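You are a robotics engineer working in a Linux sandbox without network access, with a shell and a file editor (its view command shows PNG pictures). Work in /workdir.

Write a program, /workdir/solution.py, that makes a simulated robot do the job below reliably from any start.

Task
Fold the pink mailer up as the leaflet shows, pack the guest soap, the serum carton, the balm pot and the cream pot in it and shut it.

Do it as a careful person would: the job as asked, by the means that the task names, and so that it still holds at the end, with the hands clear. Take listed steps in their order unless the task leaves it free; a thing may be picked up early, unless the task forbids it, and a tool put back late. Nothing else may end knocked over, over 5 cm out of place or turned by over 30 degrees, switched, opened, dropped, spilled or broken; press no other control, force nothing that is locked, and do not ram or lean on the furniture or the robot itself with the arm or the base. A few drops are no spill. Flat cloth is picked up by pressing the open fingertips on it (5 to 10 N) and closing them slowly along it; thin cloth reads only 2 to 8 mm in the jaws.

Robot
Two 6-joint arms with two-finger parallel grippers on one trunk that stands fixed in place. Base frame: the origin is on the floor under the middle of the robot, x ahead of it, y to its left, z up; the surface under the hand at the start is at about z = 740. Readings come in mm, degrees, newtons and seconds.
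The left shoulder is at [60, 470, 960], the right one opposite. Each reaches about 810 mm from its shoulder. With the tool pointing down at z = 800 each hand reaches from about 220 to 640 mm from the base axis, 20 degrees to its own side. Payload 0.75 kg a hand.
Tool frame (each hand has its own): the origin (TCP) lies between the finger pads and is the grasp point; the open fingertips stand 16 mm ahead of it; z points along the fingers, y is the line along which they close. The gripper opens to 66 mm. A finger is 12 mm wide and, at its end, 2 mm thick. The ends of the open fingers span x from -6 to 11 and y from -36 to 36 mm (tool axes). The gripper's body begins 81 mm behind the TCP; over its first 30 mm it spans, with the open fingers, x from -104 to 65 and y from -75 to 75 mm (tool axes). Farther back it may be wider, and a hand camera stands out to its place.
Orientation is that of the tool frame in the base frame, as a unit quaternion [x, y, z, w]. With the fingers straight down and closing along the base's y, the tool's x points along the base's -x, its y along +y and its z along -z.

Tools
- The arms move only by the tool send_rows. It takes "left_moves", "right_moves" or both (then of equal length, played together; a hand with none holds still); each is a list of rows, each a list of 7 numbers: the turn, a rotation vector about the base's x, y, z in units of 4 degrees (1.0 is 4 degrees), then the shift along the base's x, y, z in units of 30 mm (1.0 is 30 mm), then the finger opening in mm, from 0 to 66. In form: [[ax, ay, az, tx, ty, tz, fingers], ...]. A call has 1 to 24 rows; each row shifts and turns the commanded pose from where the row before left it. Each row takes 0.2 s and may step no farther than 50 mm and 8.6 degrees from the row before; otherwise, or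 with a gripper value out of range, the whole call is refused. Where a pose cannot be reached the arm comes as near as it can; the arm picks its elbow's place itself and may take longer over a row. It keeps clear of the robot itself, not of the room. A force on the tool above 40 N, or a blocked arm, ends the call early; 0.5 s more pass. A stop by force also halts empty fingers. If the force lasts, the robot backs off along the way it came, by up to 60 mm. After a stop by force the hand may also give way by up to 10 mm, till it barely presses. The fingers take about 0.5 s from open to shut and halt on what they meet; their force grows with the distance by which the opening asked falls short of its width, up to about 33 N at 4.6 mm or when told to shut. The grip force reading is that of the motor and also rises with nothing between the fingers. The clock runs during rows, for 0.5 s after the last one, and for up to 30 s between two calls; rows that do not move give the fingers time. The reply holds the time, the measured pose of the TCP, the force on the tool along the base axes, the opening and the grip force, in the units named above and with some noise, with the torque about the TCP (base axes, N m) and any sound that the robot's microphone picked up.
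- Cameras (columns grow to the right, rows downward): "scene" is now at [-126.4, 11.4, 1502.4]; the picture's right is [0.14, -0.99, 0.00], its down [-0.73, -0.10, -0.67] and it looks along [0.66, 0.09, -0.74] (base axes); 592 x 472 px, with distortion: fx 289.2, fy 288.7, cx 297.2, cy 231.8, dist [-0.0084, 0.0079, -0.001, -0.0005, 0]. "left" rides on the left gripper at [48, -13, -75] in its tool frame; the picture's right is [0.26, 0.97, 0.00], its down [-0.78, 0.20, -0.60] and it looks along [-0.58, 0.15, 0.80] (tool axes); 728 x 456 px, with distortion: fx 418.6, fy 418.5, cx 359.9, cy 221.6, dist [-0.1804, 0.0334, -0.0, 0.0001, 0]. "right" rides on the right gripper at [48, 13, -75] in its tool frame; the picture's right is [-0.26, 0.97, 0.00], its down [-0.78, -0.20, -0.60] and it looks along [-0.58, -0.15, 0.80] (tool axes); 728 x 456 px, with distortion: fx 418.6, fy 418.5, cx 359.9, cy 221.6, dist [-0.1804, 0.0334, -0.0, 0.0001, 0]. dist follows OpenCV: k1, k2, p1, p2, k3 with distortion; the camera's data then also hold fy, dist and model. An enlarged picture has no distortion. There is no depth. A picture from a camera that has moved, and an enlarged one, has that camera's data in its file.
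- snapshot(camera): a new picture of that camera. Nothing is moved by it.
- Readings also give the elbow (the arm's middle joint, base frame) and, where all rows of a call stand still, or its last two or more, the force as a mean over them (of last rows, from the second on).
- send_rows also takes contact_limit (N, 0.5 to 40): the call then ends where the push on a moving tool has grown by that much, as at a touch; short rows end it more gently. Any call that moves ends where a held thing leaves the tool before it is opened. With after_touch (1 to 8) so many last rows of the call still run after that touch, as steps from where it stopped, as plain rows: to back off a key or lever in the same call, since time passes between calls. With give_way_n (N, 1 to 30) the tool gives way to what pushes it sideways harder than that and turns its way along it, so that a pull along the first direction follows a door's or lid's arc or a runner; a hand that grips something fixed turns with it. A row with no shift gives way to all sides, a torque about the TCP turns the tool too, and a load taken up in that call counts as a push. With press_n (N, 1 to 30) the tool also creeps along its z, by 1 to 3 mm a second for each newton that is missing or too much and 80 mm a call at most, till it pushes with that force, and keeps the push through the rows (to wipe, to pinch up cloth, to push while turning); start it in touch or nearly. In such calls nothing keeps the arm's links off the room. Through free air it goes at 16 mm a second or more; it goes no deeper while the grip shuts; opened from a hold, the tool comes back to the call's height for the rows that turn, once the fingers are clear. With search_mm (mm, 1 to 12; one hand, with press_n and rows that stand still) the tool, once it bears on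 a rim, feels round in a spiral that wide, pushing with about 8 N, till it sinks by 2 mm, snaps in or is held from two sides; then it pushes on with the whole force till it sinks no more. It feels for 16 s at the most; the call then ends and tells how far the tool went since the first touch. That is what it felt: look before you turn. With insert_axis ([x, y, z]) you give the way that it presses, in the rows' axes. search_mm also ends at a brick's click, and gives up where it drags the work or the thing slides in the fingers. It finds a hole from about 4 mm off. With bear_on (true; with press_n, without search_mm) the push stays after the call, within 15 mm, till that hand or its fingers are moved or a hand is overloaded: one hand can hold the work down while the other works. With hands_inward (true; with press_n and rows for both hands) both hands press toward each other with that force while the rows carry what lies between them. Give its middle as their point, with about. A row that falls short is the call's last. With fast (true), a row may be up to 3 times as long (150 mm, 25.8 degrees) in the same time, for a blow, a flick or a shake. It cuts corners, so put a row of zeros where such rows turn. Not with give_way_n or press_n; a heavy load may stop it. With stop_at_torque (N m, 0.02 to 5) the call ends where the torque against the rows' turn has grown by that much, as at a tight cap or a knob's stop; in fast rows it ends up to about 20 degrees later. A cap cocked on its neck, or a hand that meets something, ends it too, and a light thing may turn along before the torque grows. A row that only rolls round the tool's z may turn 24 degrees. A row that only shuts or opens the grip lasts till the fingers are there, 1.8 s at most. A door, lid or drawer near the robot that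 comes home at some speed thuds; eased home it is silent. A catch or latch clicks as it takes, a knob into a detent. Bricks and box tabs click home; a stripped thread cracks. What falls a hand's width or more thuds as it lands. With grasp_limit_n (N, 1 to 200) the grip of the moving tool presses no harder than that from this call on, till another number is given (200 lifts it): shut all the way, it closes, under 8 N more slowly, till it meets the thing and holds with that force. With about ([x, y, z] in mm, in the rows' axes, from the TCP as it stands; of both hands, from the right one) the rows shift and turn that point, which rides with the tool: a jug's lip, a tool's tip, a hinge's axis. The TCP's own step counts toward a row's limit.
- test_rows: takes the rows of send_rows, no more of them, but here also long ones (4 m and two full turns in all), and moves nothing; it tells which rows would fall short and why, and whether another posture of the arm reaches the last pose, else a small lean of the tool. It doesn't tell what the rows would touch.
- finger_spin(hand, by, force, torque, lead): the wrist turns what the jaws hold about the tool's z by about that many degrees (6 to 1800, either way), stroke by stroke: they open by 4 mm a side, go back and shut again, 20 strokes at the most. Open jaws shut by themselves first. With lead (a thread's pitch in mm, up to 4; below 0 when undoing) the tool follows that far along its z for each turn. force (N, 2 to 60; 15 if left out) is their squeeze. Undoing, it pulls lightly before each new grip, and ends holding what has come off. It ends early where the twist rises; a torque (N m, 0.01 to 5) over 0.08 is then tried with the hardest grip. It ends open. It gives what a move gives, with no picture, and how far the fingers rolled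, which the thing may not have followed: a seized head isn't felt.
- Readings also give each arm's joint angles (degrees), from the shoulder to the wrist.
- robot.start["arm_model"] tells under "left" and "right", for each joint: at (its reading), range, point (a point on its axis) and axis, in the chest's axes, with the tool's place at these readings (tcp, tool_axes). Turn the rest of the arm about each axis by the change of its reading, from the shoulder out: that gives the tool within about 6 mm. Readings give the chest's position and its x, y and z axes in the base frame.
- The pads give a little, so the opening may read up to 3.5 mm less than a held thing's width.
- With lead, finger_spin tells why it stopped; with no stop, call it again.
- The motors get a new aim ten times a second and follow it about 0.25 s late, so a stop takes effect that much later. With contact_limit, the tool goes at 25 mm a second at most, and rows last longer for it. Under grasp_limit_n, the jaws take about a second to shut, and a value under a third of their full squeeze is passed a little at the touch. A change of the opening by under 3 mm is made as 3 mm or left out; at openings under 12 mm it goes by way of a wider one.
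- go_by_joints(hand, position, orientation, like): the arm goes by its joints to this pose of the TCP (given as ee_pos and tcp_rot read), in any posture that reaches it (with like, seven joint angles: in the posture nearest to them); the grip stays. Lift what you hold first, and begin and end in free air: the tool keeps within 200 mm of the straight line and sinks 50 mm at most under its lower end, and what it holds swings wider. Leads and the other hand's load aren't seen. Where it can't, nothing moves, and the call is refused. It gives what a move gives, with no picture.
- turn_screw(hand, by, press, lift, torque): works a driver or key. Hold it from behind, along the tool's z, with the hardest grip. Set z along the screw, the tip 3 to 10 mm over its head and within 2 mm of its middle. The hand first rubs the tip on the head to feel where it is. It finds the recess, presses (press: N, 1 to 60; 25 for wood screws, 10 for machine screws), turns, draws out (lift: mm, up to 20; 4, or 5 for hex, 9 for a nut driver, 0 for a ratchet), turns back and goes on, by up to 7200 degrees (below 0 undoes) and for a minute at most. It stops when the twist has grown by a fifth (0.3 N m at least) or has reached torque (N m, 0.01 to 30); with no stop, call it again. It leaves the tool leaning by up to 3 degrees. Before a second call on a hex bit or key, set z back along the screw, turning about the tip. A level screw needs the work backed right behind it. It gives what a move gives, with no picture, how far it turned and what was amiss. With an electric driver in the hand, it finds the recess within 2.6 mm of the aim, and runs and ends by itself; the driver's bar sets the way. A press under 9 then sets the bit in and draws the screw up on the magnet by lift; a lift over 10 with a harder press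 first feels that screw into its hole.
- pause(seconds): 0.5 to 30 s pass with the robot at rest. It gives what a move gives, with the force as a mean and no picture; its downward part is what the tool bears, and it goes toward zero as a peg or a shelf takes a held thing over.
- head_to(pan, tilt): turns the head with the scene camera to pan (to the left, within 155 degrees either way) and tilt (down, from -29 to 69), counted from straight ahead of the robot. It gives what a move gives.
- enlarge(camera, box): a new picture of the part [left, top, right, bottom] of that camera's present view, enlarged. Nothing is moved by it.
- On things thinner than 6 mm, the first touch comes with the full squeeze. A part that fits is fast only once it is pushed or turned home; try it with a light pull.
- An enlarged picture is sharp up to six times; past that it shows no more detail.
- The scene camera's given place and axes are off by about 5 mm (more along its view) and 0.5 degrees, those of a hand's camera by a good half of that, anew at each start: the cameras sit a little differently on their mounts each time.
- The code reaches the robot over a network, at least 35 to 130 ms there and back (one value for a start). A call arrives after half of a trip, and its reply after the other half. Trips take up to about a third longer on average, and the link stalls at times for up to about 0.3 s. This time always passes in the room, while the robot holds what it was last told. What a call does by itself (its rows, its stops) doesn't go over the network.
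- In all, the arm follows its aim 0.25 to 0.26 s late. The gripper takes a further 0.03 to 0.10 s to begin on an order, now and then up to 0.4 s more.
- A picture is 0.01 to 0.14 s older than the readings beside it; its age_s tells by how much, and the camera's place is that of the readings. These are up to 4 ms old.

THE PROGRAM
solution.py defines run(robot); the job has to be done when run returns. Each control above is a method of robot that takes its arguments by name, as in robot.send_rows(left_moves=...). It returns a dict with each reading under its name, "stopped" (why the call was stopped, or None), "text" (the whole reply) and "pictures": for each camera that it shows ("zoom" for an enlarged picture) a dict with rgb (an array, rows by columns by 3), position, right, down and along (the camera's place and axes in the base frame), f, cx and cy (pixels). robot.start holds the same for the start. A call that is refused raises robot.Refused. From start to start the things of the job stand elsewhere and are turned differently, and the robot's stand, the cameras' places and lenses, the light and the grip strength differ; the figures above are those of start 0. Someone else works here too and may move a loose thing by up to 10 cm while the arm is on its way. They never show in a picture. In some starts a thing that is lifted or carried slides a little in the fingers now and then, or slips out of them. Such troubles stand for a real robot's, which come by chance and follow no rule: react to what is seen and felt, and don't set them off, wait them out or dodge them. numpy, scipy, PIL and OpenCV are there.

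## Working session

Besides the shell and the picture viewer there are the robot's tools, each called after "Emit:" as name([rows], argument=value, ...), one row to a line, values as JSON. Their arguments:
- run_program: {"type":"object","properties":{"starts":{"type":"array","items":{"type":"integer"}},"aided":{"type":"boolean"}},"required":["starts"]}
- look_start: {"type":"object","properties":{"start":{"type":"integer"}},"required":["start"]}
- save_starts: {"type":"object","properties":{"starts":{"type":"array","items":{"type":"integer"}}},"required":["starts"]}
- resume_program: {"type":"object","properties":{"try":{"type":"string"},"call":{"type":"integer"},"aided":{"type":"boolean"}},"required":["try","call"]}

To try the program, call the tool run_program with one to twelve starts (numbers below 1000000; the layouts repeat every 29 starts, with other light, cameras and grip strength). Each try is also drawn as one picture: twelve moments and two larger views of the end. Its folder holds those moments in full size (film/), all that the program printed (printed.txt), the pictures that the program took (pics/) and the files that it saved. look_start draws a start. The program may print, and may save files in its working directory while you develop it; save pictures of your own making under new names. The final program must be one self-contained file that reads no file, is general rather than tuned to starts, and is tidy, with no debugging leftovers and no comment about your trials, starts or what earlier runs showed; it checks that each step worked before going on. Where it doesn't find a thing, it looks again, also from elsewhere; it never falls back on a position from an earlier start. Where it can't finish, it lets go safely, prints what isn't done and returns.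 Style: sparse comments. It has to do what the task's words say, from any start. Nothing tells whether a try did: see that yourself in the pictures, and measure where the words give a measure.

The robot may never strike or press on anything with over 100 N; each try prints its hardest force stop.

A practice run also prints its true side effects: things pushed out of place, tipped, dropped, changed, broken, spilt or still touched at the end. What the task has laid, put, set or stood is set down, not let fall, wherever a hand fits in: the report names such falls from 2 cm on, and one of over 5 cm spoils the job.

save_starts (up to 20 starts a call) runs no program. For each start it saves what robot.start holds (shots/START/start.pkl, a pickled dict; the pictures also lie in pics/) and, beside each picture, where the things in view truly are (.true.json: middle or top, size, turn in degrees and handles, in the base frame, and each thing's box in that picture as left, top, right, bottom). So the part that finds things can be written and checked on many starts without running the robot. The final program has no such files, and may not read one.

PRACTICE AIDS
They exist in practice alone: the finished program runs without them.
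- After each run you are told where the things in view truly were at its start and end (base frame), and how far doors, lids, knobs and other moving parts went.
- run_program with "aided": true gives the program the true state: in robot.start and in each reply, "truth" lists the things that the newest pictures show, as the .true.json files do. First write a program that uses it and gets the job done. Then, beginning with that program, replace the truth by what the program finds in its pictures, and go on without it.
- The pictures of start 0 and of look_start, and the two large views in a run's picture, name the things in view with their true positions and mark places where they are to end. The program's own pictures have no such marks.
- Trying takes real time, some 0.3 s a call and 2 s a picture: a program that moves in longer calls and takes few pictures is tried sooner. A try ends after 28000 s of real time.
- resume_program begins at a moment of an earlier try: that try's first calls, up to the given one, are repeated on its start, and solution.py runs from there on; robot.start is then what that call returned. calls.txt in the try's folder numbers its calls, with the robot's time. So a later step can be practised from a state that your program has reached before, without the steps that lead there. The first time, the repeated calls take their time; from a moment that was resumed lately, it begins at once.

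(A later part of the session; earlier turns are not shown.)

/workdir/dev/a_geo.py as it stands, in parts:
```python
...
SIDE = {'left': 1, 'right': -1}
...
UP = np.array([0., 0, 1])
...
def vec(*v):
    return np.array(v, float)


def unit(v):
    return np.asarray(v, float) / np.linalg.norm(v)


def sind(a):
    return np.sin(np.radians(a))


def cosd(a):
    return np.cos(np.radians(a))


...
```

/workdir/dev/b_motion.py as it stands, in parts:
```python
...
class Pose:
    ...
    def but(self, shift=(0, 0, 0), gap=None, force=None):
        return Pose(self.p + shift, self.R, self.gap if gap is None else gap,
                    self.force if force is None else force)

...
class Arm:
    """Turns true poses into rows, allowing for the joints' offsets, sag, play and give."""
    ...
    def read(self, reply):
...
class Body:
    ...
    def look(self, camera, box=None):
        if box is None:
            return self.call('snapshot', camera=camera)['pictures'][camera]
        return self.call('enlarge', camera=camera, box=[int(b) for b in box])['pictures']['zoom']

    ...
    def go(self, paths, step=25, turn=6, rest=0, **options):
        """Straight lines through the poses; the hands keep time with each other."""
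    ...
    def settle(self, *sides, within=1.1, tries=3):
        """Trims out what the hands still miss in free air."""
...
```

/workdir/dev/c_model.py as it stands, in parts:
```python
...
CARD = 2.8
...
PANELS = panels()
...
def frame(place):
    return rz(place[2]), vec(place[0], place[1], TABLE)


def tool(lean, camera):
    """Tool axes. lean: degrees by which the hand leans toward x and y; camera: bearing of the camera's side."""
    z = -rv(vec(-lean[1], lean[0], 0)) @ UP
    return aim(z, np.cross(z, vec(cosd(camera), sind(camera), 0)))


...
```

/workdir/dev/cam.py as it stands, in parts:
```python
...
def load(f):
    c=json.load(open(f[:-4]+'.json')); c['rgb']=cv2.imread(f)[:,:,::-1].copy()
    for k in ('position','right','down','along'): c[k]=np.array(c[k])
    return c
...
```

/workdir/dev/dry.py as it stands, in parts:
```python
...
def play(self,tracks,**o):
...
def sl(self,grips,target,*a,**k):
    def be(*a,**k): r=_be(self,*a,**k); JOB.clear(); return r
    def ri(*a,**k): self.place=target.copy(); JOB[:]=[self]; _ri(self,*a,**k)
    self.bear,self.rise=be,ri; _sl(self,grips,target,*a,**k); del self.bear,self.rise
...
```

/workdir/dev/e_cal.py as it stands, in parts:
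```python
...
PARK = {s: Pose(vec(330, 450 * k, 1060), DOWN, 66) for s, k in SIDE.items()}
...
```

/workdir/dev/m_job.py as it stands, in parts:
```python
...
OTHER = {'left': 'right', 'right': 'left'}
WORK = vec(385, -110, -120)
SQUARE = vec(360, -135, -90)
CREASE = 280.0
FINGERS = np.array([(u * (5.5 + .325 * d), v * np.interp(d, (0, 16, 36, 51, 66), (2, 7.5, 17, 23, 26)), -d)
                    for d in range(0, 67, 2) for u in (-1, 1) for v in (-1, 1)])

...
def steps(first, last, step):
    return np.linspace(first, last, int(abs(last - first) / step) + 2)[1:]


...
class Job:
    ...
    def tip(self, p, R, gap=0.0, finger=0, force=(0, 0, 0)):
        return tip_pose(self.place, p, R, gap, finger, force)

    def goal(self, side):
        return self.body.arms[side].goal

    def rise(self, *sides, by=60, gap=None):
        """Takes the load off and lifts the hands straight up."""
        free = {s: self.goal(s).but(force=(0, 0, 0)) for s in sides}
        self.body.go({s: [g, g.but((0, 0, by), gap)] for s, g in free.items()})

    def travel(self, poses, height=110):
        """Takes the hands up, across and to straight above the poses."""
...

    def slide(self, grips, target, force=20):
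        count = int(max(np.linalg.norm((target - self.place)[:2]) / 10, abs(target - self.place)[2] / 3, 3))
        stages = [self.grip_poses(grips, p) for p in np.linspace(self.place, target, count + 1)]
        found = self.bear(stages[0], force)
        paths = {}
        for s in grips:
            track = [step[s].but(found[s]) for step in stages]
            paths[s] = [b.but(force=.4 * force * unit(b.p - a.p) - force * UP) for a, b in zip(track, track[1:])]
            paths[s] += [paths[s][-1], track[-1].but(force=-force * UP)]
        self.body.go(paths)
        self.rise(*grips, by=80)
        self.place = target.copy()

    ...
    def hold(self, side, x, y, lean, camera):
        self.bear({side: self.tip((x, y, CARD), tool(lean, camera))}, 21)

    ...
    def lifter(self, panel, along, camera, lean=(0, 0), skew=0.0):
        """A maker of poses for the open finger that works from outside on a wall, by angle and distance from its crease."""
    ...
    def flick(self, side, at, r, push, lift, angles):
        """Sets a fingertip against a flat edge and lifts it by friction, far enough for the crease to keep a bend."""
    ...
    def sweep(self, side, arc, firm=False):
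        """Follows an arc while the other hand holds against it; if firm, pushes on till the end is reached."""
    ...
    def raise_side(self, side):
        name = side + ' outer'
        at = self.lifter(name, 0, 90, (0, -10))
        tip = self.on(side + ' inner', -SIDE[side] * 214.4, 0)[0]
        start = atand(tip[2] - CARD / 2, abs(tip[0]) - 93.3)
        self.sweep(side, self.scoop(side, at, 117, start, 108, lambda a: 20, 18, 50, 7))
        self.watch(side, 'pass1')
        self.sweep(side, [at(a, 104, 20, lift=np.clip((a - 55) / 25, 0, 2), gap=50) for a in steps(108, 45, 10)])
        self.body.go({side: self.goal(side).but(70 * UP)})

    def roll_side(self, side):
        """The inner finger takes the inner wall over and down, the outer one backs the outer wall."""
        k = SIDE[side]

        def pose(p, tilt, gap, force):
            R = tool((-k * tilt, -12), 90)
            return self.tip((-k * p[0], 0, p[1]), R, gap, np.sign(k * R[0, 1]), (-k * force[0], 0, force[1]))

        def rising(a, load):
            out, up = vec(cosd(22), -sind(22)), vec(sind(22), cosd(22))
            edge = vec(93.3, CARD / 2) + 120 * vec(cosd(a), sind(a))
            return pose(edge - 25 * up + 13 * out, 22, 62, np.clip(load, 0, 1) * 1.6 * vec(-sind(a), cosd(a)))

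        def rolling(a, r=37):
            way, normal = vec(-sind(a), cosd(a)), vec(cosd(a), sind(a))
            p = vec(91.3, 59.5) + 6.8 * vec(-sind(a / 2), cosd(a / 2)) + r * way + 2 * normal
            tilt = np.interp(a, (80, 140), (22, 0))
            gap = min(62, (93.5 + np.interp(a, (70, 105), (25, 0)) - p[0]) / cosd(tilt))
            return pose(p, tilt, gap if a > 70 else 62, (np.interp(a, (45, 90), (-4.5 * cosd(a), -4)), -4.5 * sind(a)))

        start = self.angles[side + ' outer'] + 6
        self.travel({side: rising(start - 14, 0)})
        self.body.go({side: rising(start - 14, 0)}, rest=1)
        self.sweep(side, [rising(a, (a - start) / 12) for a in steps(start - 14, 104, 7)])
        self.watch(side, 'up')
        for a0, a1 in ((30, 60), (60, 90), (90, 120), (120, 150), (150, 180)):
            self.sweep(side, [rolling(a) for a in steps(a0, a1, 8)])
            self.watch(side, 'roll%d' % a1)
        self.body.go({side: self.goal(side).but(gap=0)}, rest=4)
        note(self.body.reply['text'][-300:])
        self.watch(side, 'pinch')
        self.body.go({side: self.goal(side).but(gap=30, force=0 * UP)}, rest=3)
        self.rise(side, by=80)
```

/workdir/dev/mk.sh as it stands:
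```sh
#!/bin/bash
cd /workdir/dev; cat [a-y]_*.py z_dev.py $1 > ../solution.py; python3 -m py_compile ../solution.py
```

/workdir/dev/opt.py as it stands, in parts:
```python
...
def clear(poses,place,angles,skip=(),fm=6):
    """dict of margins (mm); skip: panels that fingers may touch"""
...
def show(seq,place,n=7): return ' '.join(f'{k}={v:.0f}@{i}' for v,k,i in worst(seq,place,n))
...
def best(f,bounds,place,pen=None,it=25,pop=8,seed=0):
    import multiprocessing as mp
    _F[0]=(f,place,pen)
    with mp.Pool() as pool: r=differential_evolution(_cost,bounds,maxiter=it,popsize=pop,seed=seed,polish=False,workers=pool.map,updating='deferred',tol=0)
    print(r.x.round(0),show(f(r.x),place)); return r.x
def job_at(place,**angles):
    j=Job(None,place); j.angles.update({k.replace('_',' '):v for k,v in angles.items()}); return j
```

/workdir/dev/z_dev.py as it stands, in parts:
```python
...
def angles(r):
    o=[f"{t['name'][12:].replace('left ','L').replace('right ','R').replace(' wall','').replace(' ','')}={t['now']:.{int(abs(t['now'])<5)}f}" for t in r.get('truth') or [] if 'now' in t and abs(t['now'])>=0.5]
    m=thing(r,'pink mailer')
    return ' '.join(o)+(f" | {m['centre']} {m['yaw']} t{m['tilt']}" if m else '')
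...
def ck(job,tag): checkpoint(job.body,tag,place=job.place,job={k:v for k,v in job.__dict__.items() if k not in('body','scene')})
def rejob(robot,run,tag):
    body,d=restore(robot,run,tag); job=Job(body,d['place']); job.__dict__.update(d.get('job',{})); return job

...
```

```bash
cd /workdir/dev
python3 - <<'E'
s=open('m_job.py').read()
s=s[:s.index("    def roll_side(self, side):")]
s+='''    def roll_side(self, side):
        """The inner finger takes the inner wall over and down, the outer one backs the outer wall."""
        k = SIDE[side]

        def pose(p, tilt, gap, force):
            R = tool((-k * tilt, -12), 90)
            return self.tip((-k * p[0], 0, p[1]), R, gap, np.sign(k * R[0, 1]), (-k * force[0], 0, force[1]))

        def rising(a, load):
            out, up = vec(cosd(22), -sind(22)), vec(sind(22), cosd(22))
            edge = vec(93.3, CARD / 2) + 120 * vec(cosd(a), sind(a))
            return pose(edge - 25 * up + 13 * out, 22, 62, np.clip(load, 0, 1) * 1.6 * vec(-sind(a), cosd(a)))

        def rolling(a):
            top = min(a - 25, 90)
            p = vec(93, 59.5) + 6.8 * vec(-sind(top), cosd(top)) + 35 * vec(-sind(a), cosd(a)) + 2 * vec(cosd(a), sind(a))
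            tilt = np.interp(a, (80, 140), (22, 0))
            gap = min(62, (95.5 + np.interp(a, (100, 135), (20, 0)) - p[0]) / cosd(tilt))
            return pose(p, tilt, gap, (np.interp(a, (30, 90, 120), (-4, -1, -2)), np.interp(a, (30, 90, 130), (-2.5, -5, -6))))

        start = self.angles[side + ' outer'] + 6
        self.travel({side: rising(start - 14, 0)})
        self.body.go({side: rising(start - 14, 0)}, rest=1)
        self.sweep(side, [rising(a, (a - start) / 12) for a in steps(start - 14, 104, 7)] + [rolling(a) for a in steps(40, 150, 8)])
        self.watch(side, 'rolled')

    def lock_side(self, side):
        """Pinches the wall shut at its foot, so that the tabs ride over the base, and rocks them into their slots."""
        k, body = SIDE[side], self.body

        def astride(depth, rock, gap, width, down=0):
            way, across = vec(-k * sind(rock), 0, -cosd(rock)), vec(k * cosd(rock), 0, -sind(rock))
            return self.tip(vec(-k * 95.2, 0, 59.5) + depth * way + width / 2 * across, tool((k * rock, -12), 90), gap,
                            force=-down * UP)

        body.go({side: [astride(51, 0, 31, 31, 3), astride(51, 0, 31, 10, 2)]}, step=4, rest=1)
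        body.play({side: [astride(51, 0, 0, 10, 2)] * 6})
        self.watch(side, 'shut')
        body.go({side: [astride(50, a, 0, (9 + 50 * sind(a)) / cosd(a), 8) for a in (4, 8, 12)]}, turn=2, rest=1)
        self.watch(side, 'rocked')
        body.play({side: [astride(50, 12, 34, 20)] * 3})
        body.go({side: [astride(45, 0, 34, 10), astride(-25, 0, 34, 10), astride(-25, 0, 0, 10)]}, rest=1)
        top = self.tip((-k * 88.5, 0, 61), tool((-k * 8, -12), 90 + k * 55))
        body.go({side: top.but(12 * UP)}, rest=1)
        body.settle(side, within=1.5)
        body.go({side: [top, top.but(force=-24 * UP)]}, step=4, rest=2)
        self.watch(side, 'pressed')
        self.rise(side)

    def drag(self, side, shift):
        """Slides the box with the hand that holds it down."""
        held = self.goal(side)
        pull = held.but(force=held.force[2] * (UP - .4 * unit(shift)))
        self.body.go({side: [pull, pull.but(shift), held.but(shift)]}, step=10)
        self.place[:2] += shift[:2]
'''
open('m_job.py','w').write(s)
E
cat e15.py e16.py e17.py; cat > e22.py <<'E'
import os
PL=eval(os.environ.get('PL','(370,-30,-90)'))
DRY={'l':{'left outer':44,'left inner':11},'ld':{'left outer':90,'left top':90,'left inner':90},'rf':{'right inner':11},'rr':{'right outer':44}}
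def run(robot):
    job=rejob(robot,'049','raised'); body=job.body; A=job.angles
    look(job,'l')
    job.drag('right',vec(PL[0],PL[1],0)-vec(*job.place[:2],0)); job.place[2]=PL[2]
    look(job,'dragged')
    job.roll_side('left'); job.lock_side('left'); look(job,'ld')
    job.rise('right'); body.go({'right':job.goal('right').but(frame(job.place)[0]@vec(170,0,40))})
    job.hold('left',-10,-3,(-20,-13),90); look(job,'held')
    job.flick('right',job.lifter('right inner',0,90),56.2,12,3,(2,4,8,12,17,23,30,38,46,54)); look(job,'rf')
    job.raise_side('right'); look(job,'rr')
    job.roll_side('right'); job.lock_side('right')
E
./mk.sh e22.py; for p in "(370,-30,-90)" "(380,-15,-108)" "(390,-15,-75)"; do echo $p; PL=$p OMP_NUM_THREADS=1 python3 dry.py | cut -c1-200 ; done
```

```text
DRY={'front':{'front':87},'back':{'back':82}}
def run(robot):
    job=rejob(robot,'044','leftears'); body=job.body; L=job.locate; A=job.angles
    job.rise('right',by=90); body.go({'right':job.goal('right').but((0,-150,0))})
    job.hold('left',-30,-3,(-28,-13),90); look(job,'held','front','back')
    for wall in('front','back'):
        job.stand('right',wall); look(job,wall,'front','back','right back ear','right front ear')
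    body.call('pause',seconds=10); look(job,'later','front','back','right back ear','right front ear')
    ck(job,'stood')
def run(robot):
    job=rejob(robot,'049','raised'); body=job.body; L=job.locate; A=job.angles; S=('left outer','left top','left inner')
    A['left outer']=44
    job.roll_side('left'); look(job,'rolled',*S); ck(job,'rolled')
def run(robot):
    job=rejob(robot,'046','rheld'); body=job.body; a=body.arms['left']; side='left'; r=121.1
    at=job.lifter('left outer',0,90,(0,-10)); f=np.sign(tool((0,-10),90)[:,1]@vec(-1,0,0))
    def H(t): hpeek(body,job.place,'left',t,(0,f*a.gap/2,16.5),16); torques(body,'left')
    job.travel({side: at(0, r + 4, 4)})
    body.go({side: at(0, r + 4, 4, deep=-7)}, rest=1); body.settle(side); H('above')
    body.go({side: [at(0, r + 4, 4), at(0, r + 4, 4, down=2), at(0, r - 1, 4, 2, down=3)]}, step=3); H('touch')
    P=6; last = at(0, r - 1, 4, P, down=3)
    body.go({side: last, 'right': job.brace('right', last.force)}, rest=1); H('P')
    off=a.miss()*vec(1,1,0)
    for x in ((1,),(2,),(3,),(5,),(7,),(10,),(14,),(19,),(24,)):
        body.play({'left':[at(k,r-1,4+k/4,P,lift=min(k/15,1)*2.3).but(off) for k in x]}); H('a%.1f'%x[-1])
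(370,-30,-90)
l | 
dragged | rq5=13 r.rail/front=1 r.rail/right front ear=4
FAILED the left arm cannot reach [367. 198. 808.] | lslack=5#6 lq5=19
['run:1018', 'roll_side:875', 'go:279', 'play:12', 'row:193']
end | 
(380,-15,-108)
l | 
dragged | rq5=13 r.rail/front=1 r.cube/lid=10 r.rail/right front ear=4
FAILED the left arm cannot reach [426. 137. 833.] | lslack=1#6 l.finger/left inner=5 r.cube/right wing=2
['run:1018', 'roll_side:876', 'sweep:734', 'play:12', 'row:193']
end | 
(390,-15,-75)
l | 
dragged | rq5=13 r.rail/front=1 r.rail/lid=8 r.cube/lid=2 r.rail/left wing=4 r.rail/right front ear=4
rolled | lq5=2 lplate=20 hands=9
shut | l.rail/left inner=3 hands=6
rocked | lslack=21#2 l.rail/left inner=5 hands=5
pressed | lslack=21#2 l.rail/left inner=6 hands=5
ld | hands=17
held | hands=17 lslack=25#2 l.rail/left front ear=8 l.rail/left outer=3 l.rail/left top=3 l.rail/left inner=4
hooked | rslack=15#6 lslack=25#2 l.rail/left front ear=8 l.rail/left outer=3 l.rail/left top=3 l.rail/left inner=4
carried | rslack=2#6
rf | rslack=2#6 lslack=25#2 l.rail/left front ear=8 l.rail/left outer=3 l.rail/left top=3 l.rail/left inner=4
FAILED the right arm cannot reach [ 440. -207.  850.] | rslack=1#6
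['run:1022', 'raise_side:848', 'scoop:747', 'travel:636', 'sw:29', 'swing:296', 'play:12', 'row:193']
end | 
```

```bash
cd /workdir/dev; cat off.py | head -60; cat >> opt.py <<'E'
class _Stub(Body):
    """records the poses of a step, without a robot"""
    def __init__(self,goals):
        self.log=[]; self.arms={}; self.reply={'text':''}
        for s in SIDE:
            a=Arm.__new__(Arm); a.side=s; a.goal=goals.get(s,PARK[s]); a.offset=np.zeros(6); a.miss=lambda:np.zeros(3); self.arms[s]=a
    def play(self,tracks,**o):
        for i in range(max(len(t) for t in tracks.values())):
            for s,t in tracks.items(): self.arms[s].goal=t[min(i,len(t)-1)]
            self.log.append({s:a.goal for s,a in self.arms.items()})
    def swing(self,g):
        for s,p in g.items(): self.arms[s].goal=p
    def settle(self,*a,**k): pass
def record(job,fn,side,every=3,**goals):
    job.body=_Stub(goals); job.locate=job.watch=lambda *a,**k:None; fn(); return [l[side] for l in job.body.log][::every]
E
cat > t7.py <<'E'
from opt import *
import sys
UPS=dict(front=88,back=88,left_front_ear=90,left_back_ear=90,right_front_ear=88,right_back_ear=88)
for side,place,A in (('left',vec(360,-105,-90),dict(left_outer=44,left_inner=11)),('right',vec(380,-15,-108),dict(left_outer=90,left_top=90,left_inner=90,right_outer=44,right_inner=11))):
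    j=job_at(place,**UPS,**A)
    seq=record(j,lambda:(j.roll_side(side),j.lock_side(side)),side,5)
    An=dict(j.angles); An.update({side+' outer':90,side+' top':90,side+' inner':90})
    sk=[side+' '+n for n in('outer','top','inner','front ear','back ear')]+['base']
    print(side,len(seq),show([({side:p},An,sk) for p in seq],place))
    o=OTHER[side]; k=SIDE[o]
    def f(x):
        h=j.tip((-k*x[0],x[1],CARD),tool((-k*x[2],x[3]),x[4]))
        return [({side:p,o:h},An,[side[0]+':'+n for n in sk]+[side+':'+n for n in sk]+['base']) for p in seq[4:-3:2]]
    best(f,[(10,62),(-30,20),(-5,35),(-35,5),(0,360)],place,it=14,pop=6)
E
time OMP_NUM_THREADS=1 python3 t7.py
```

```text
# offline design checks
import glob
for f in sorted(glob.glob('/workdir/dev/[a-y]_*.py')): exec(open(f).read())
from scipy.spatial import cKDTree
np.set_printoptions(precision=1,suppress=True,linewidth=170)
def boxpts(x,y,z,st=7):
    g=[np.linspace(a,b,max(2,int(abs(b-a)/st)+1)) for a,b in (x,y,z)]
    P=np.stack(np.meshgrid(*g,indexing='ij'),-1); m=np.ones(P.shape[:3],bool); m[1:-1,1:-1,1:-1]=False
    return P[m]
def handpts(side,gap):
    parts={}
    F=[]
    for z in np.arange(16,-73,-4.):
        o=np.interp(-z,[-16,0,20,35,50,73],[2,7.5,17,23,26,26]); i=np.interp(-z,[-16,0,20,72],[0,.5,3,7]); w=np.interp(-z,[-16,50,73],[5.5,27,20])
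        for s in(1,-1): F+=[[x,s*(gap/2+y),z] for x in np.linspace(-w,w,5) for y in (i,o)]
    parts['finger']=np.array(F)
    parts['rail']=boxpts((-20,20),(-75,75),(-73,-97)); parts['motor']=boxpts((-32,32),(-35,35),(-97,-215))
    parts['d405']=np.vstack([boxpts((-110,-62),(-22,22),(-87,-133)),boxpts((-62,-20),(-15,15),(-100,-125))])
    c=-13*SIDE[side]; parts['cube']=boxpts((25,66),(c-12,c+12),(-76,-98))
    return parts
def cloud(side,pose):
    parts={k:pose.p+v@pose.R.T for k,v in handpts(side,pose.gap).items()}
    q=ik(side,pose.p,pose.R)
    if q is not None:
        _,_,P,A=chain(side,q); E,W=P[2],P[3]; a=unit(np.cross(A[3],UP)); b=np.cross(A[3],a)
        parts['fore']=np.array([W+(E-W)*t+28*(cosd(u)*a+sind(u)*b) for t in np.linspace(0,1,30) for u in range(0,360,45)])
    return q,parts
def panelpts(place,angles,st=3):
    M,O=frame(place); out={}
    for n,(R,t) in fold(angles).items():
        poly=np.array(PANELS[n][3],np.float32); lo,hi=poly.min(0),poly.max(0)
        G=[(x,y,1.4) for x in np.linspace(lo[0],hi[0],int((hi[0]-lo[0])/st)+2) for y in np.linspace(lo[1],hi[1],int((hi[1]-lo[1])/st)+2) if cv2.pointPolygonTest(poly,(float(x),float(y)),True)>-.2]
        out[n]=O+(np.array(G)@R.T+t)@M.T
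    return out
def check(tag,poses,place=None,angles=None,near=8):
    msg=[];C={}
    for s,p in poses.items():
        q,parts=cloud(s,p); C[s]=parts; allp=np.vstack(list(parts.values()))
        W=np.linalg.norm(p.p-HAND*p.R[:,2]-shoulder(s))
        plate=np.hypot(np.maximum(allp[:,0]-170,0),np.maximum(allp[:,2]-850,0)).min()
        low=min(v[:,2].min() for k,v in parts.items() if k!='finger')-TABLE
        msg.append(f"{s[0]}: W{W:.0f} q{None if q is None else q[3:].round(0)} plate{plate:.0f}"+(f" low{low:.0f}" if low<40 else ''))
        if angles is not None:
            for n,P in panelpts(place,angles).items():
                T=cKDTree(P)
                for k,v in parts.items():
                    d=T.query(v)[0].min()-1.4
                    if d<near: msg.append(f"{k}/{n}:{d:.0f}")
    if len(C)==2:
        best=min((cKDTree(a).query(b)[0].min(),k,l) for k,a in C['left'].items() for l,b in C['right'].items())
        msg.append(f"hands {best[0]:.0f} {best[1]}/{best[2]}")
    print(tag,'|',' '.join(msg))
left 19 lslack=6@11 l.rail/left wing=8@16 l.rail/lid=8@16 l.rail/tuck=8@16 l.cube/left wing=13@11 l.cube/lid=13@11 lW=15@11
[ 28. -24.  23.  -4. 177.] hands=7@3 r.f-/front=7@0 lslack=10@3 r.rail/lid=13@0 r.rail/right wing=13@0 l.cube/left wing=14@3 l.cube/lid=14@3
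right 19 rplate=7@1 r.rail/lid=8@16 r.rail/right wing=8@16 r.rail/tuck=8@16 rq5=9@1 r.cube/lid=13@11 r.cube/right wing=13@11
[ 44.  -3.   6.  -2. 125.] l.rail/lid=6@0 hands=6@1 l.f-/left inner=7@0 l.f-/left top=8@0 l.cube/left wing=11@0 l.f-/left outer=12@0 r.cube/lid=14@3
real	0m19.672s
user	0m34.439s
sys	0m2.040s
```

```bash
cd /workdir/dev; python3 - <<'E'
s=open('m_job.py').read()
s=s.replace("""[rolling(a) for a in steps(40, 150, 8)])
        self.watch(side, 'rolled')
""","""[rolling(a) for a in steps(40, 115, 8)])
        self.withdraw(OTHER[side])
        self.body.play({side: [rolling(a) for a in steps(115, 150, 8)]})
        self.watch(side, 'rolled')
""")
s=s.replace("""    def drag(self, side, shift):""","""    def withdraw(self, side):
        \"\"\"Takes a hand up out of the box and off to its own side.\"\"\"
        free = self.goal(side).but(force=0 * UP)
        outward = frame(self.place)[0] @ vec(-SIDE[side], 0, 0)
        self.body.go({side: [free, free.but(90 * UP), free.but(110 * UP + 130 * outward)]})

    def drag(self, side, shift):""")
open('m_job.py','w').write(s)
E
cat > t7.py <<'E'
from opt import *
import sys
UPS=dict(front=88,back=88,left_front_ear=90,left_back_ear=90,right_front_ear=88,right_back_ear=88)
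def arm(seq,side,place):
    S={}
    for i,p in enumerate(seq):
        for k,v in clear({side:p},place,{},list(PANELS)).items():
            if '/' not in k and (k not in S or v<S[k][0]): S[k]=(v,i)
    return ' '.join(f'{k}={v:.0f}@{i}' for k,(v,i) in S.items())
for side,places,A in (('left',[(360,-105,-90),(360,-105,-84),(350,-115,-84),(340,-115,-88),(380,-95,-84)],dict(left_outer=44,left_inner=11)),('right',[(380,-15,-108),(400,-15,-108),(400,-15,-114),(400,0,-104),(410,-30,-110)],dict(left_outer=90,left_top=90,left_inner=90,right_outer=44,right_inner=11))):
  for place in places:
    place=vec(*place); j=job_at(place,**UPS,**A)
    seq=record(j,lambda:(j.roll_side(side),j.lock_side(side)),side,3)
    j.angles[side+' outer']=0
    s0=record(j,lambda:(j.flick(side,j.lifter(side+' inner',0,90),56.2,12,3,(2,4,8,12,17,23,30,38,46,54)),j.raise_side(side)),side,3)
    print(side,place,arm(seq,side,place),'|',arm(s0,side,place))
E
time OMP_NUM_THREADS=1 python3 t7.py
```

```text
left [ 360. -105.  -90.] lW=15@23 lslack=6@23 lq5=19@1 lplate=41@13 ltable=74@23 | lW=53@16 lslack=28@4 lq5=24@11 lplate=46@10 ltable=66@11
left [ 360. -105.  -84.] lW=13@23 lslack=6@23 lq5=14@1 lplate=19@1 ltable=74@23 | lW=54@16 lslack=30@4 lq5=20@11 lplate=25@11 ltable=66@11
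left [ 350. -115.  -84.] lW=10@23 lslack=4@23 lq5=14@1 lplate=13@1 ltable=74@23 | lW=51@16 lslack=29@4 lq5=21@11 lplate=17@11 ltable=66@11
left [ 340. -115.  -88.] lW=14@23 lslack=6@23 lq5=15@1 lplate=19@1 ltable=74@23 | lW=54@16 lslack=29@4 lq5=21@11 lplate=23@11 ltable=66@11
left [380. -95. -84.] lW=13@23 lslack=6@23 lq5=15@1 lplate=34@1 ltable=74@23 | lW=53@16 lslack=29@4 lq5=21@11 lplate=41@10 ltable=66@11
right [ 380.  -15. -108.] rW=76@23 rslack=26@23 rq5=1@1 rplate=0@1 rtable=74@23 | rW=118@16 rslack=41@8 rq5=6@11 rplate=6@11 rtable=66@11
right [ 400.  -15. -108.] rW=69@23 rslack=24@23 rq5=3@1 rplate=12@1 rtable=74@23 | rW=110@16 rslack=39@8 rq5=8@11 rplate=21@11 rtable=66@11
right [ 400.  -15. -114.] rW=66@23 rslack=23@23 rq5=6@1 rplate=-1@1 rtable=74@23 | rW=110@16 rslack=42@4 rq5=9@11 rplate=7@11 rtable=66@11
right [ 400.    0. -104.] rW=61@23 rslack=16@1 rq5=7@1 rplate=23@1 rtable=74@23 | rW=101@16 rslack=35@8 rq5=11@11 rplate=31@10 rtable=66@11
right [ 410.  -30. -110.] rW=73@23 rslack=25@23 rq5=2@1 rplate=13@1 rtable=74@23 | rW=114@16 rslack=39@8 rq5=7@11 rplate=23@11 rtable=66@11
real	0m2.017s
user	0m1.932s
sys	0m0.044s
```

```bash
cd /workdir; python3 - <<'E'
import json,glob,numpy as np,cv2
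d=json.load(open(glob.glob('shots/0/pics/*scene*.true.json')[0]))
T=d if isinstance(d,list) else d.get('things',d)
for t in T:
    if 'mailer' not in t['name']: print(t)
im=np.full((900,800,3),255,np.uint8)
def px(P): return np.c_[400-P[:,1]*.8,850-P[:,0]].astype(np.int32)
for s in range(29):
    d=json.load(open(glob.glob(f'shots/{s}/pics/*scene*.true.json')[0])); T=d if isinstance(d,list) else d.get('things',d)
    for t in T:
        if 'mailer' in t['name'] or 'size' not in t: continue
        c=t.get('centre') or t.get('top'); a=np.radians(t.get('yaw',0)); R=np.array([[np.cos(a),-np.sin(a)],[np.sin(a),np.cos(a)]])
        P=np.array([[-1,-1],[1,-1],[1,1],[-1,1]])*np.array(t['size'][:2])/2@R.T+c[:2]
        col={'l':(0,0,255),'s':(0,150,0)}.get(t['name'][0],(200,100,0))
        cv2.polylines(im,[px(P)],True,col,1)
for x in range(200,801,100): cv2.line(im,(0,850-x),(800,850-x),(200,200,200)); cv2.putText(im,str(x),(0,850-x),0,.5,(0,0,0))
for y in range(-400,401,100): cv2.line(im,(int(400-y*.8),0),(int(400-y*.8),900),(200,200,200)); cv2.putText(im,str(y),(int(400-y*.8),890),0,.5,(0,0,0))
cv2.imwrite('tmp/lay.png',im)
E
```

```text
{'name': 'guest soap', 'centre': [237.0, 336.0, 758.0], 'size': [58.0, 38.0, 20.0], 'yaw': -89.0, 'tilt': 0, 'foot_top_z': [748.0, 768.0], 'box': [186, 292, 212, 309]}
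{'name': 'serum carton', 'centre': [330.0, 244.0, 759.0], 'size': [62.0, 22.0, 22.0], 'yaw': -98.0, 'tilt': 0, 'foot_top_z': [748.0, 770.0], 'box': [228, 269, 251, 283]}
{'name': 'balm pot', 'centre': [234.0, 243.0, 757.0], 'size': [40.0, 40.0, 18.0], 'yaw': -83.0, 'tilt': 0, 'foot_top_z': [748.0, 766.0], 'box': [223, 298, 238, 313]}
{'name': 'cream pot', 'centre': [333.0, 334.0, 759.0], 'size': [38.0, 38.0, 22.0], 'yaw': -105.0, 'tilt': 0, 'foot_top_z': [748.0, 770.0], 'box': [204, 265, 218, 279]}
{'name': 'sample board', 'centre': [282.0, 289.0, 744.0], 'size': [180.0, 200.0, 8.0], 'yaw': -93.0, 'tilt': 0, 'foot_top_z': [740.0, 748.0], 'box': [182, 260, 259, 315]}
```

View /workdir/start0/pics/000_scene.png

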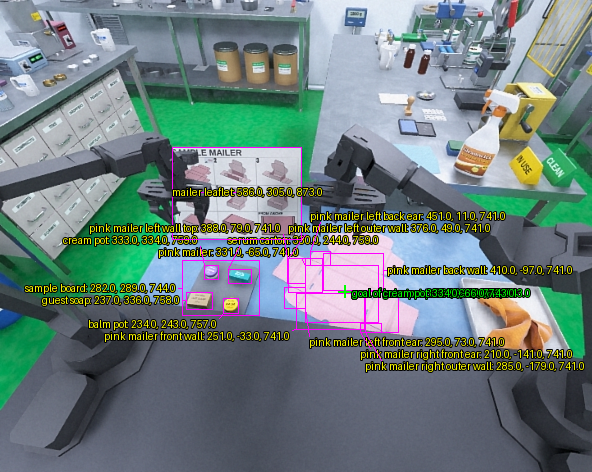

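```bash
cd /workdir; python3 - <<'E'
import json,glob,numpy as np,pickle
out=[]
for s in range(29):
    L=B=None
    for f in glob.glob(f'shots/{s}/pics/*.true.json'):
        d=json.load(open(f)); T=d if isinstance(d,list) else d.get('things',d)
        for t in T:
            if 'leaflet' in t['name']: L=t
            if 'board' in t['name']: B=t
    def cor(t):
        c=t.get('centre'); a=np.radians(t.get('yaw',0)); R=np.array([[np.cos(a),-np.sin(a)],[np.sin(a),np.cos(a)]])
        return np.array([[-1,-1],[1,-1],[1,1],[-1,1]])*np.array(t['size'][:2])/2@R.T+c[:2]
    b=cor(B) if B else None
    o=f"{s}:B{b[b[:,1].argmin()].round().astype(int).tolist() if B else ''}"
    if L: l=cor(L); o+=f" L{l[(l[:,0]+l[:,1]).argmin()].round().astype(int).tolist()}y{L['yaw']:.0f}"; last=L
    out.append(o)
print('; '.join(out)); print(last)
E
```

```text
0:B[377, 194] L[516, 85]y-83; 1:B; 2:B; 3:B; 4:B L[444, 165]y-96; 5:B; 6:B[401, 150] L[554, 65]y-90; 7:B[376, 243] L[491, 155]y-91; 8:B; 9:B; 10:B[407, 117]; 11:B; 12:B; 13:B[271, 255] L[496, 85]y-90; 14:B[385, 250]; 15:B; 16:B[299, 221]; 17:B[436, 202]; 18:B[375, 187] L[554, 65]y-90; 19:B[322, 251]; 20:B[508, 137]; 21:B; 22:B[462, 198]; 23:B[407, 261]; 24:B; 25:B[360, 135]; 26:B[570, 124]; 27:B[516, 218] L[598, 74]y-89; 28:B
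{'name': 'mailer leaflet', 'centre': [691.0, 286.0, 873.0], 'size': [420.0, 193.0, 265.0], 'yaw': -89.0, 'tilt': 0, 'foot_top_z': [740.0, 1005.0], 'box': [48, 251, 484, 492]}
```

```bash
cd /workdir/dev; python3 - <<'E'
s=open('m_job.py').read()
s=s.replace("""        def pose(p, tilt, gap, force):
            R = tool((-k * tilt, -12), 90)""","""        def pose(p, tilt, gap, force, lean=-12):
            R = tool((-k * tilt, lean), 90)""")
s=s.replace("""np.clip(load, 0, 1) * 1.6 * vec(-sind(a), cosd(a)))""","""np.clip(load, 0, 1) * 1.6 * vec(-sind(a), cosd(a)),
                        np.interp(a, (55, 104), (4, -12)))""")
s=s.replace("""        at = self.lifter(name, 0, 90, (0, -10))
""","""
        def at(a, *args, **more):
            return self.lifter(name, 0, 90, (0, np.interp(a, (45, 100), (4, -10))))(a, *args, **more)
""")
open('m_job.py','w').write(s)
E
sed -i "s/\[(360,-105,-90),.*(380,-95,-84)\]/[(360,-100,-90)]/; s/\[(380,-15,-108),.*(410,-30,-110)\]/[(400,0,-104),(400,-10,-108),(410,0,-108),(395,10,-104)]/" t7.py; OMP_NUM_THREADS=1 python3 t7.py
```

```text
left [ 360. -100.  -90.] lW=18@23 lslack=8@23 lq5=38@6 lplate=41@13 ltable=74@23 | lW=56@16 lslack=17@11 lq5=45@11 lplate=54@16 ltable=69@11
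right [ 400.    0. -104.] rW=61@23 rslack=3@1 rq5=27@6 rplate=48@6 rtable=74@23 | rW=101@16 rslack=12@11 rq5=32@11 rplate=55@10 rtable=69@11
right [ 400.  -10. -108.] rW=66@23 rslack=4@1 rq5=26@6 rplate=35@1 rtable=74@23 | rW=107@16 rslack=14@11 rq5=28@11 rplate=42@10 rtable=69@11
right [ 410.    0. -108.] rW=56@23 rslack=7@1 rq5=28@6 rplate=42@1 rtable=74@23 | rW=98@16 rslack=17@11 rq5=29@11 rplate=50@10 rtable=69@11
right [ 395.   10. -104.] rW=57@23 rslack=5@1 rq5=28@6 rplate=45@1 rtable=74@23 | rW=98@16 rslack=14@11 rq5=32@11 rplate=51@10 rtable=69@11
```

```bash
cd /workdir/dev; python3 - <<'E'
s=open('m_job.py').read()
s=s.replace("""        def pose(p, tilt, gap, force, lean=-12):
            R = tool((-k * tilt, lean), 90)""","""        def pose(p, tilt, gap, force, lean=-12):
            R = tool((-k * tilt, lean), 90 + k * (lean + 12))""")
s=s.replace("np.interp(a, (55, 104), (4, -12))","np.interp(a, (55, 104), (-2, -12))")
s=s.replace("np.interp(a, (45, 100), (4, -10))","np.interp(a, (45, 100), (-1, -10))")
open('m_job.py','w').write(s)
E
cat >> t7.py <<'E'
place=vec(400,0,-106); side='right'; j=job_at(place,**UPS,left_outer=90,left_top=90,left_inner=90,right_outer=44,right_inner=11)
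seq=record(j,lambda:j.roll_side(side),side,2); seq=seq[:-9]
j.angles['right outer']=0; seq+=record(j,lambda:j.raise_side(side),side,2)[3:-2]
An=dict(j.angles); An.update({side+' outer':90,side+' top':90,side+' inner':90})
sk=[side+' '+n for n in('outer','top','inner','front ear','back ear')]+['base']
o=OTHER[side]; k=SIDE[o]
def f(x):
    h=j.tip((-k*x[0],x[1],CARD),tool((-k*x[2],x[3]),x[4]))
    return [({side:p,o:h},An,[side[0]+':'+n for n in sk]+['base']) for p in seq[6::3]]
print(len(seq)); best(f,[(10,62),(-30,20),(-5,35),(-35,5),(0,360)],place,it=20,pop=6)
E
OMP_NUM_THREADS=1 python3 t7.py
```

```text
left [ 360. -100.  -90.] lW=18@23 lslack=8@23 lq5=34@1 lplate=41@13 ltable=74@23 | lW=56@16 lslack=20@11 lq5=37@11 lplate=54@16 ltable=70@11
right [ 400.    0. -104.] rW=61@23 rslack=15@1 rq5=23@1 rplate=36@1 rtable=74@23 | rW=101@16 rslack=16@11 rq5=24@11 rplate=45@10 rtable=70@11
right [ 400.  -10. -108.] rW=66@23 rslack=17@1 rq5=18@1 rplate=25@1 rtable=74@23 | rW=107@16 rslack=20@11 rq5=20@11 rplate=34@11 rtable=70@11
right [ 410.    0. -108.] rW=56@23 rslack=21@23 rq5=20@1 rplate=33@1 rtable=74@23 | rW=98@16 rslack=24@11 rq5=22@11 rplate=42@10 rtable=70@11
right [ 395.   10. -104.] rW=57@23 rslack=18@1 rq5=22@1 rplate=33@1 rtable=74@23 | rW=98@16 rslack=19@11 rq5=24@11 rplate=42@10 rtable=70@11
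24
[ 33.   8.   6. -20.  66.] hands=14@1 r.cube/right wing=14@1 l.f+/front=15@0 l.cube/lid=16@0 l.f-/left inner=17@0 l.d405/left top=18@0 lslack=19@0
```

```bash
cd /workdir/dev; cat > t8.py <<'E'
from opt import *
UPS=dict(front=88,back=88,left_front_ear=90,left_back_ear=90,right_front_ear=88,right_back_ear=88)
place=vec(360,-100,-90); side='left'; j=job_at(place,**UPS,left_outer=44,left_inner=11)
seq=record(j,lambda:j.roll_side(side),side,2); seq=seq[:-9]
j.angles['left outer']=0; seq+=record(j,lambda:j.raise_side(side),side,2)[3:-2]
An=dict(j.angles); An.update({side+' outer':90,side+' top':90,side+' inner':90})
sk=[side+' '+n for n in('outer','top','inner','front ear','back ear')]+['base']
o=OTHER[side]; k=SIDE[o]
def f(x):
    h=j.tip((-k*x[0],x[1],CARD),tool((-k*x[2],x[3]),x[4]))
    return [({side:p,o:h},An,[side[0]+':'+n for n in sk]+['base']) for p in seq[6::3]]
print(show(f([45,-3,14,-12,80]),place)); print(show(f([40,0,10,-14,80]),place));print(show(f([36,6,8,-20,100]),place))
best(f,[(10,62),(-30,20),(-5,35),(-35,5),(0,200)],place,it=20,pop=6)
E
OMP_NUM_THREADS=1 python3 t8.py
```

```text
r.f+/right front ear=11@0 r.f+/right back ear=12@0 r.rail/front=14@0 l.cube/left wing=14@1 r.cube/lid=17@0 r.cube/right wing=17@0 rq5=20@0
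r.rail/front=13@0 l.cube/left wing=14@1 r.rail/right front ear=16@0 hands=16@5 r.cube/lid=18@0 r.cube/right wing=18@0 r.f+/right back ear=19@0
hands=14@1 l.cube/left wing=14@1 r.f-/front=17@0 r.rail/right front ear=18@0 r.cube/lid=19@0 r.cube/right wing=19@0 lslack=21@2
[ 45.  14.   5. -23.  89.] l.cube/left wing=14@1 r.rail/right front ear=15@0 hands=16@5 r.rail/front=18@0 r.cube/lid=20@0 r.cube/right wing=20@0 r.f+/right back ear=20@0
```

```bash
cd /workdir/dev; python3 - <<'E'
s=open('m_job.py').read()
s=s.replace("def slide(self, grips, target, force=20):","def slide(self, grips, target, force=20, stay=None):")
s=s.replace("        self.rise(*grips, by=80)\n","        self.rise(*(s for s in grips if s != stay), by=80)\n")
s=s.replace("SQUARE = vec(360, -135, -90)\n","SQUARE = vec(360, -135, -90)\nACROSS = vec(400, 0, -105)\nHOLD = {'left': (-33, 8, tool((-6, -20), 66)), 'right': (40, 4, tool((9, -17), 85))}\n")
open('m_job.py','w').write(s)
E
cat > e22.py <<'E'
DRY={'l':{'left outer':44,'left inner':11},'ld':{'left outer':90,'left top':90,'left inner':90},'rf':{'right inner':11},'rr':{'right outer':44}}
def run(robot):
    job=rejob(robot,'049','raised'); body=job.body; A=job.angles; A['left outer']=44
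    job.drag('right',vec(360,-100,0)-vec(*job.place[:2],0))
    look(job,'l','left outer')
    job.roll_side('left'); job.lock_side('left'); look(job,'ld'); ck(job,'leftdone')
    job.slide({'left':HOLD['left'],'right':(135,-8,tool((8,-6),35))},ACROSS,stay='left'); look(job,'slid'); ck(job,'across')
    job.flick('right',job.lifter('right inner',0,90),56.2,12,3,(2,4,8,12,17,23,30,38,46,54)); look(job,'rf','right inner','right top','right outer')
    job.raise_side('right'); look(job,'rr','right inner','right top','right outer','right front ear','right back ear'); ck(job,'rraised')
    job.roll_side('right'); job.lock_side('right'); look(job,'end'); ck(job,'sides')
E
./mk.sh e22.py; sed -i 's/def ri(\*a,\*\*k): self.place=target.copy(); JOB\[:\]=\[self\]; _ri(self,\*a,\*\*k)/def ri(*a,**k): self.place=target.copy(); JOB[:]=[self]; _ri(self,*a,**k)/' dry.py; OMP_NUM_THREADS=1 python3 dry.py | cut -c1-220
```

```text
l | rq5=13
rolled | lslack=18#2 hands=25 rq5=15
shut | lslack=16#2 l.rail/left inner=3
rocked | lslack=8#2 l.rail/left inner=5
pressed | lslack=8#2 l.rail/left inner=6
ld | 
slid | lslack=11#2 rq5=24 hands=24
hooked | lslack=17#6
carried | 
rf | lslack=17#6
pass1 | rslack=22#6 rq5=21 hands=16 lslack=17#6
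rr | lslack=17#6
FAILED the left arm cannot reach [445. 158. 868.] | rslack=21#6 rq5=20 hands=2 lslack=0#6
['run:1032', 'roll_side:882', 'withdraw:913', 'go:279', 'play:12', 'row:193']
end | 
```

```bash
cd /workdir/dev; python3 - <<'E'
s=open('m_job.py').read()
old=s[s.index("    def withdraw(self, side):"):s.index("    def drag(self, side, shift):")]
new='''    def withdraw(self, side):
        """Takes a hand up out of the box and off to its own side."""
        k, free = SIDE[side], self.goal(side).but(force=0 * UP)
        outward = frame(self.place)[0] @ vec(-k, 0, 0)
        self.body.go({side: [free, free.but(35 * UP + 18 * outward), free.but(85 * UP + 35 * outward),
                             self.tip((-k * 190, -30, 120), tool((-k * 10, -8), 90 + k * 35))]})

'''
s=s.replace(old,new)
open('m_job.py','w').write(s)
E
./mk.sh e22.py; OMP_NUM_THREADS=1 python3 dry.py | cut -c1-220 | tail -9
```

```text
rf | lslack=17#6
pass1 | rslack=22#6 rq5=21 hands=16 lslack=17#6
rr | lslack=17#6
rolled | rslack=21#6 rq5=20 hands=6 lslack=10#6
shut | r.rail/right inner=5
rocked | rslack=22#2 r.rail/right inner=7
pressed | rslack=22#2 r.rail/right inner=8
end | 
end | 
```

Emit:
resume_program(try="049_start24", call=269, aided=true)

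```text
start 24: the program crashed; ended at 523 s after 72 calls; force stops 0; side effects: gift box is still touched; picture: runs/058_start24/film.png
truly, at the start (base frame, mm): pink mailer middle [257.0, -28.0, 741.0], turned -62.0 degrees; guest soap middle [352.0, 307.0, 758.0], turned 2.0 degrees; pink mailer inside top [261.0, -26.0, 743.0], turned -62.0 degrees; serum carton middle [441.0, 403.0, 759.0], turned -7.0 degrees; balm pot middle [445.0, 307.0, 757.0], turned 8.0 degrees; cream pot middle [351.0, 403.0, 759.0], turned -14.0 degrees; pink mailer back wall middle [333.0, 13.0, 741.0], turned to -0.0 degrees (shut 90.0, open 0.0); pink mailer left back ear middle [277.0, 113.0, 741.0], turned to 0.0 degrees (shut 90.0, open 0.0); pink mailer left outer wall middle [199.0, 80.0, 741.0], turned to -0.0 degrees (shut 90.0, open 0.0); pink mailer lid middle [406.0, 53.0, 741.0], turned to -0.0 degrees (shut 90.0, open 0.0); pink mailer front wall middle [183.0, -69.0, 741.0], turned to 0.0 degrees (shut 90.0, open 0.0); pink mailer left lid wing middle [358.0, 144.0, 741.0], turned to 0.0 degrees (shut 90.0, open 0.0); pink mailer right back ear middle [386.0, -89.0, 741.0], turned to 0.0 degrees (shut 90.0, open 0.0); pink mailer right outer wall middle [316.0, -136.0, 741.0], turned to -0.0 degrees (shut 90.0, open 0.0); pink mailer right lid wing middle [456.0, -38.0, 741.0], turned to 0.0 degrees (shut 90.0, open 0.0); pink mailer right wall top middle [331.0, -164.0, 741.0], turned to 0.0 degrees (shut 90.0, open 0.0)
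truly, at the end (base frame, mm): pink mailer middle [398.0, -9.0, 741.0], turned -107.0 degrees; guest soap middle [352.0, 307.0, 758.0], turned 2.0 degrees; pink mailer inside top [402.0, -10.0, 743.0], turned -107.0 degrees; serum carton middle [441.0, 403.0, 759.0], turned -7.0 degrees; balm pot middle [445.0, 307.0, 757.0], turned 8.0 degrees; cream pot middle [351.0, 403.0, 759.0], turned -14.0 degrees; pink mailer left inner wall middle [423.0, 74.0, 771.0], turned to 88.1 degrees (shut 90.0, open 0.0); pink mailer left outer wall middle [425.0, 81.0, 771.0], turned to 89.5 degrees (shut 90.0, open 0.0); pink mailer left back ear middle [455.0, 68.0, 770.0], turned to 89.5 degrees (shut 90.0, open 0.0); pink mailer left front ear middle [393.0, 87.0, 770.0], turned to 89.5 degrees (shut 90.0, open 0.0); pink mailer left wall top middle [424.0, 77.0, 799.0], turned to 91.2 degrees (shut 90.0, open 0.0); pink mailer back wall middle [453.0, -25.0, 771.0], turned to 88.8 degrees (shut 90.0, open 0.0); pink mailer front wall middle [343.0, 7.0, 770.0], turned to 88.0 degrees (shut 90.0, open 0.0); pink mailer lid middle [455.0, -26.0, 854.0], turned to -0.1 degrees (shut 90.0, open 0.0); pink mailer right inner wall middle [345.0, -187.0, 747.0], turned to 10.3 degrees (shut 90.0, open 0.0); pink mailer left lid wing middle [484.0, 73.0, 855.0], turned to 0.3 degrees (shut 90.0, open 0.0)
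truly, parts that move: pink mailer back wall turns from 90 (shut) to 0 (open) degrees: -0 at the start, -0 to 88.8 on the way, 88.8 at the end; pink mailer left back ear turns from 90 (shut) to 0 (open) degrees: 0 at the start, 0 to 90.5 on the way, 89.5 at the end; pink mailer left outer wall turns from 90 (shut) to 0 (open) degrees: -0 at the start, -0 to 90.5 on the way, 89.5 at the end; pink mailer lid turns from 90 (shut) to 0 (open) degrees: -0 at the start, -0.1 to 1.2 on the way, -0.1 at the end; pink mailer front wall turns from 90 (shut) to 0 (open) degrees: 0 at the start, 0 to 88 on the way, 88 at the end; pink mailer left lid wing turns from 90 (shut) to 0 (open) degrees: 0 at the start, 0 to 0.3 on the way, 0.3 at the end; pink mailer right back ear turns from 90 (shut) to 0 (open) degrees: 0 at the start, 0 to 85.2 on the way, 84.8 at the end; pink mailer right outer wall turns from 90 (shut) to 0 (open) degrees: -0 at the start, -0.1 to 10.9 on the way, 0.1 at the end
Traceback (most recent call last):
  File "solution.py", line 1033, in run
    job.roll_side('right'); job.lock_side('right'); look(job,'end'); ck(job,'sides')
    ~~~~~~~~~~~~~^^^^^^^^^
  File "solution.py", line 880, in roll_side
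    self.body.go({side: rising(start - 14, 0)}, rest=1)
    ~~~~~~~~~~~~^^^^^^^^^^^^^^^^^^^^^^^^^^^^^^^^^^^^^^^
  File "solution.py", line 279, in go
    self.play({s: t + t[-1:] * rest for s, t in tracks.items()}, **options)
    ~~~~~~~~~^^^^^^^^^^^^^^^^^^^^^^^^^^^^^^^^^^^^^^^^^^^^^^^^^^^^^^^^^^^^^^
  File "solution.py", line 248, in play
    rows[s].append(self.arms[s].row(t[min(i, len(t) - 1)]))
                   ~~~~~~~~~~~~~~~~^^^^^^^^^^^^^^^^^^^^^^^
  File "solution.py", line 193, in row
    raise Failed('the %s arm cannot reach %s' % (self.side, goal.p.round()))
<run_path>.Failed: the right arm cannot reach [ 325. -246.  765.]
```

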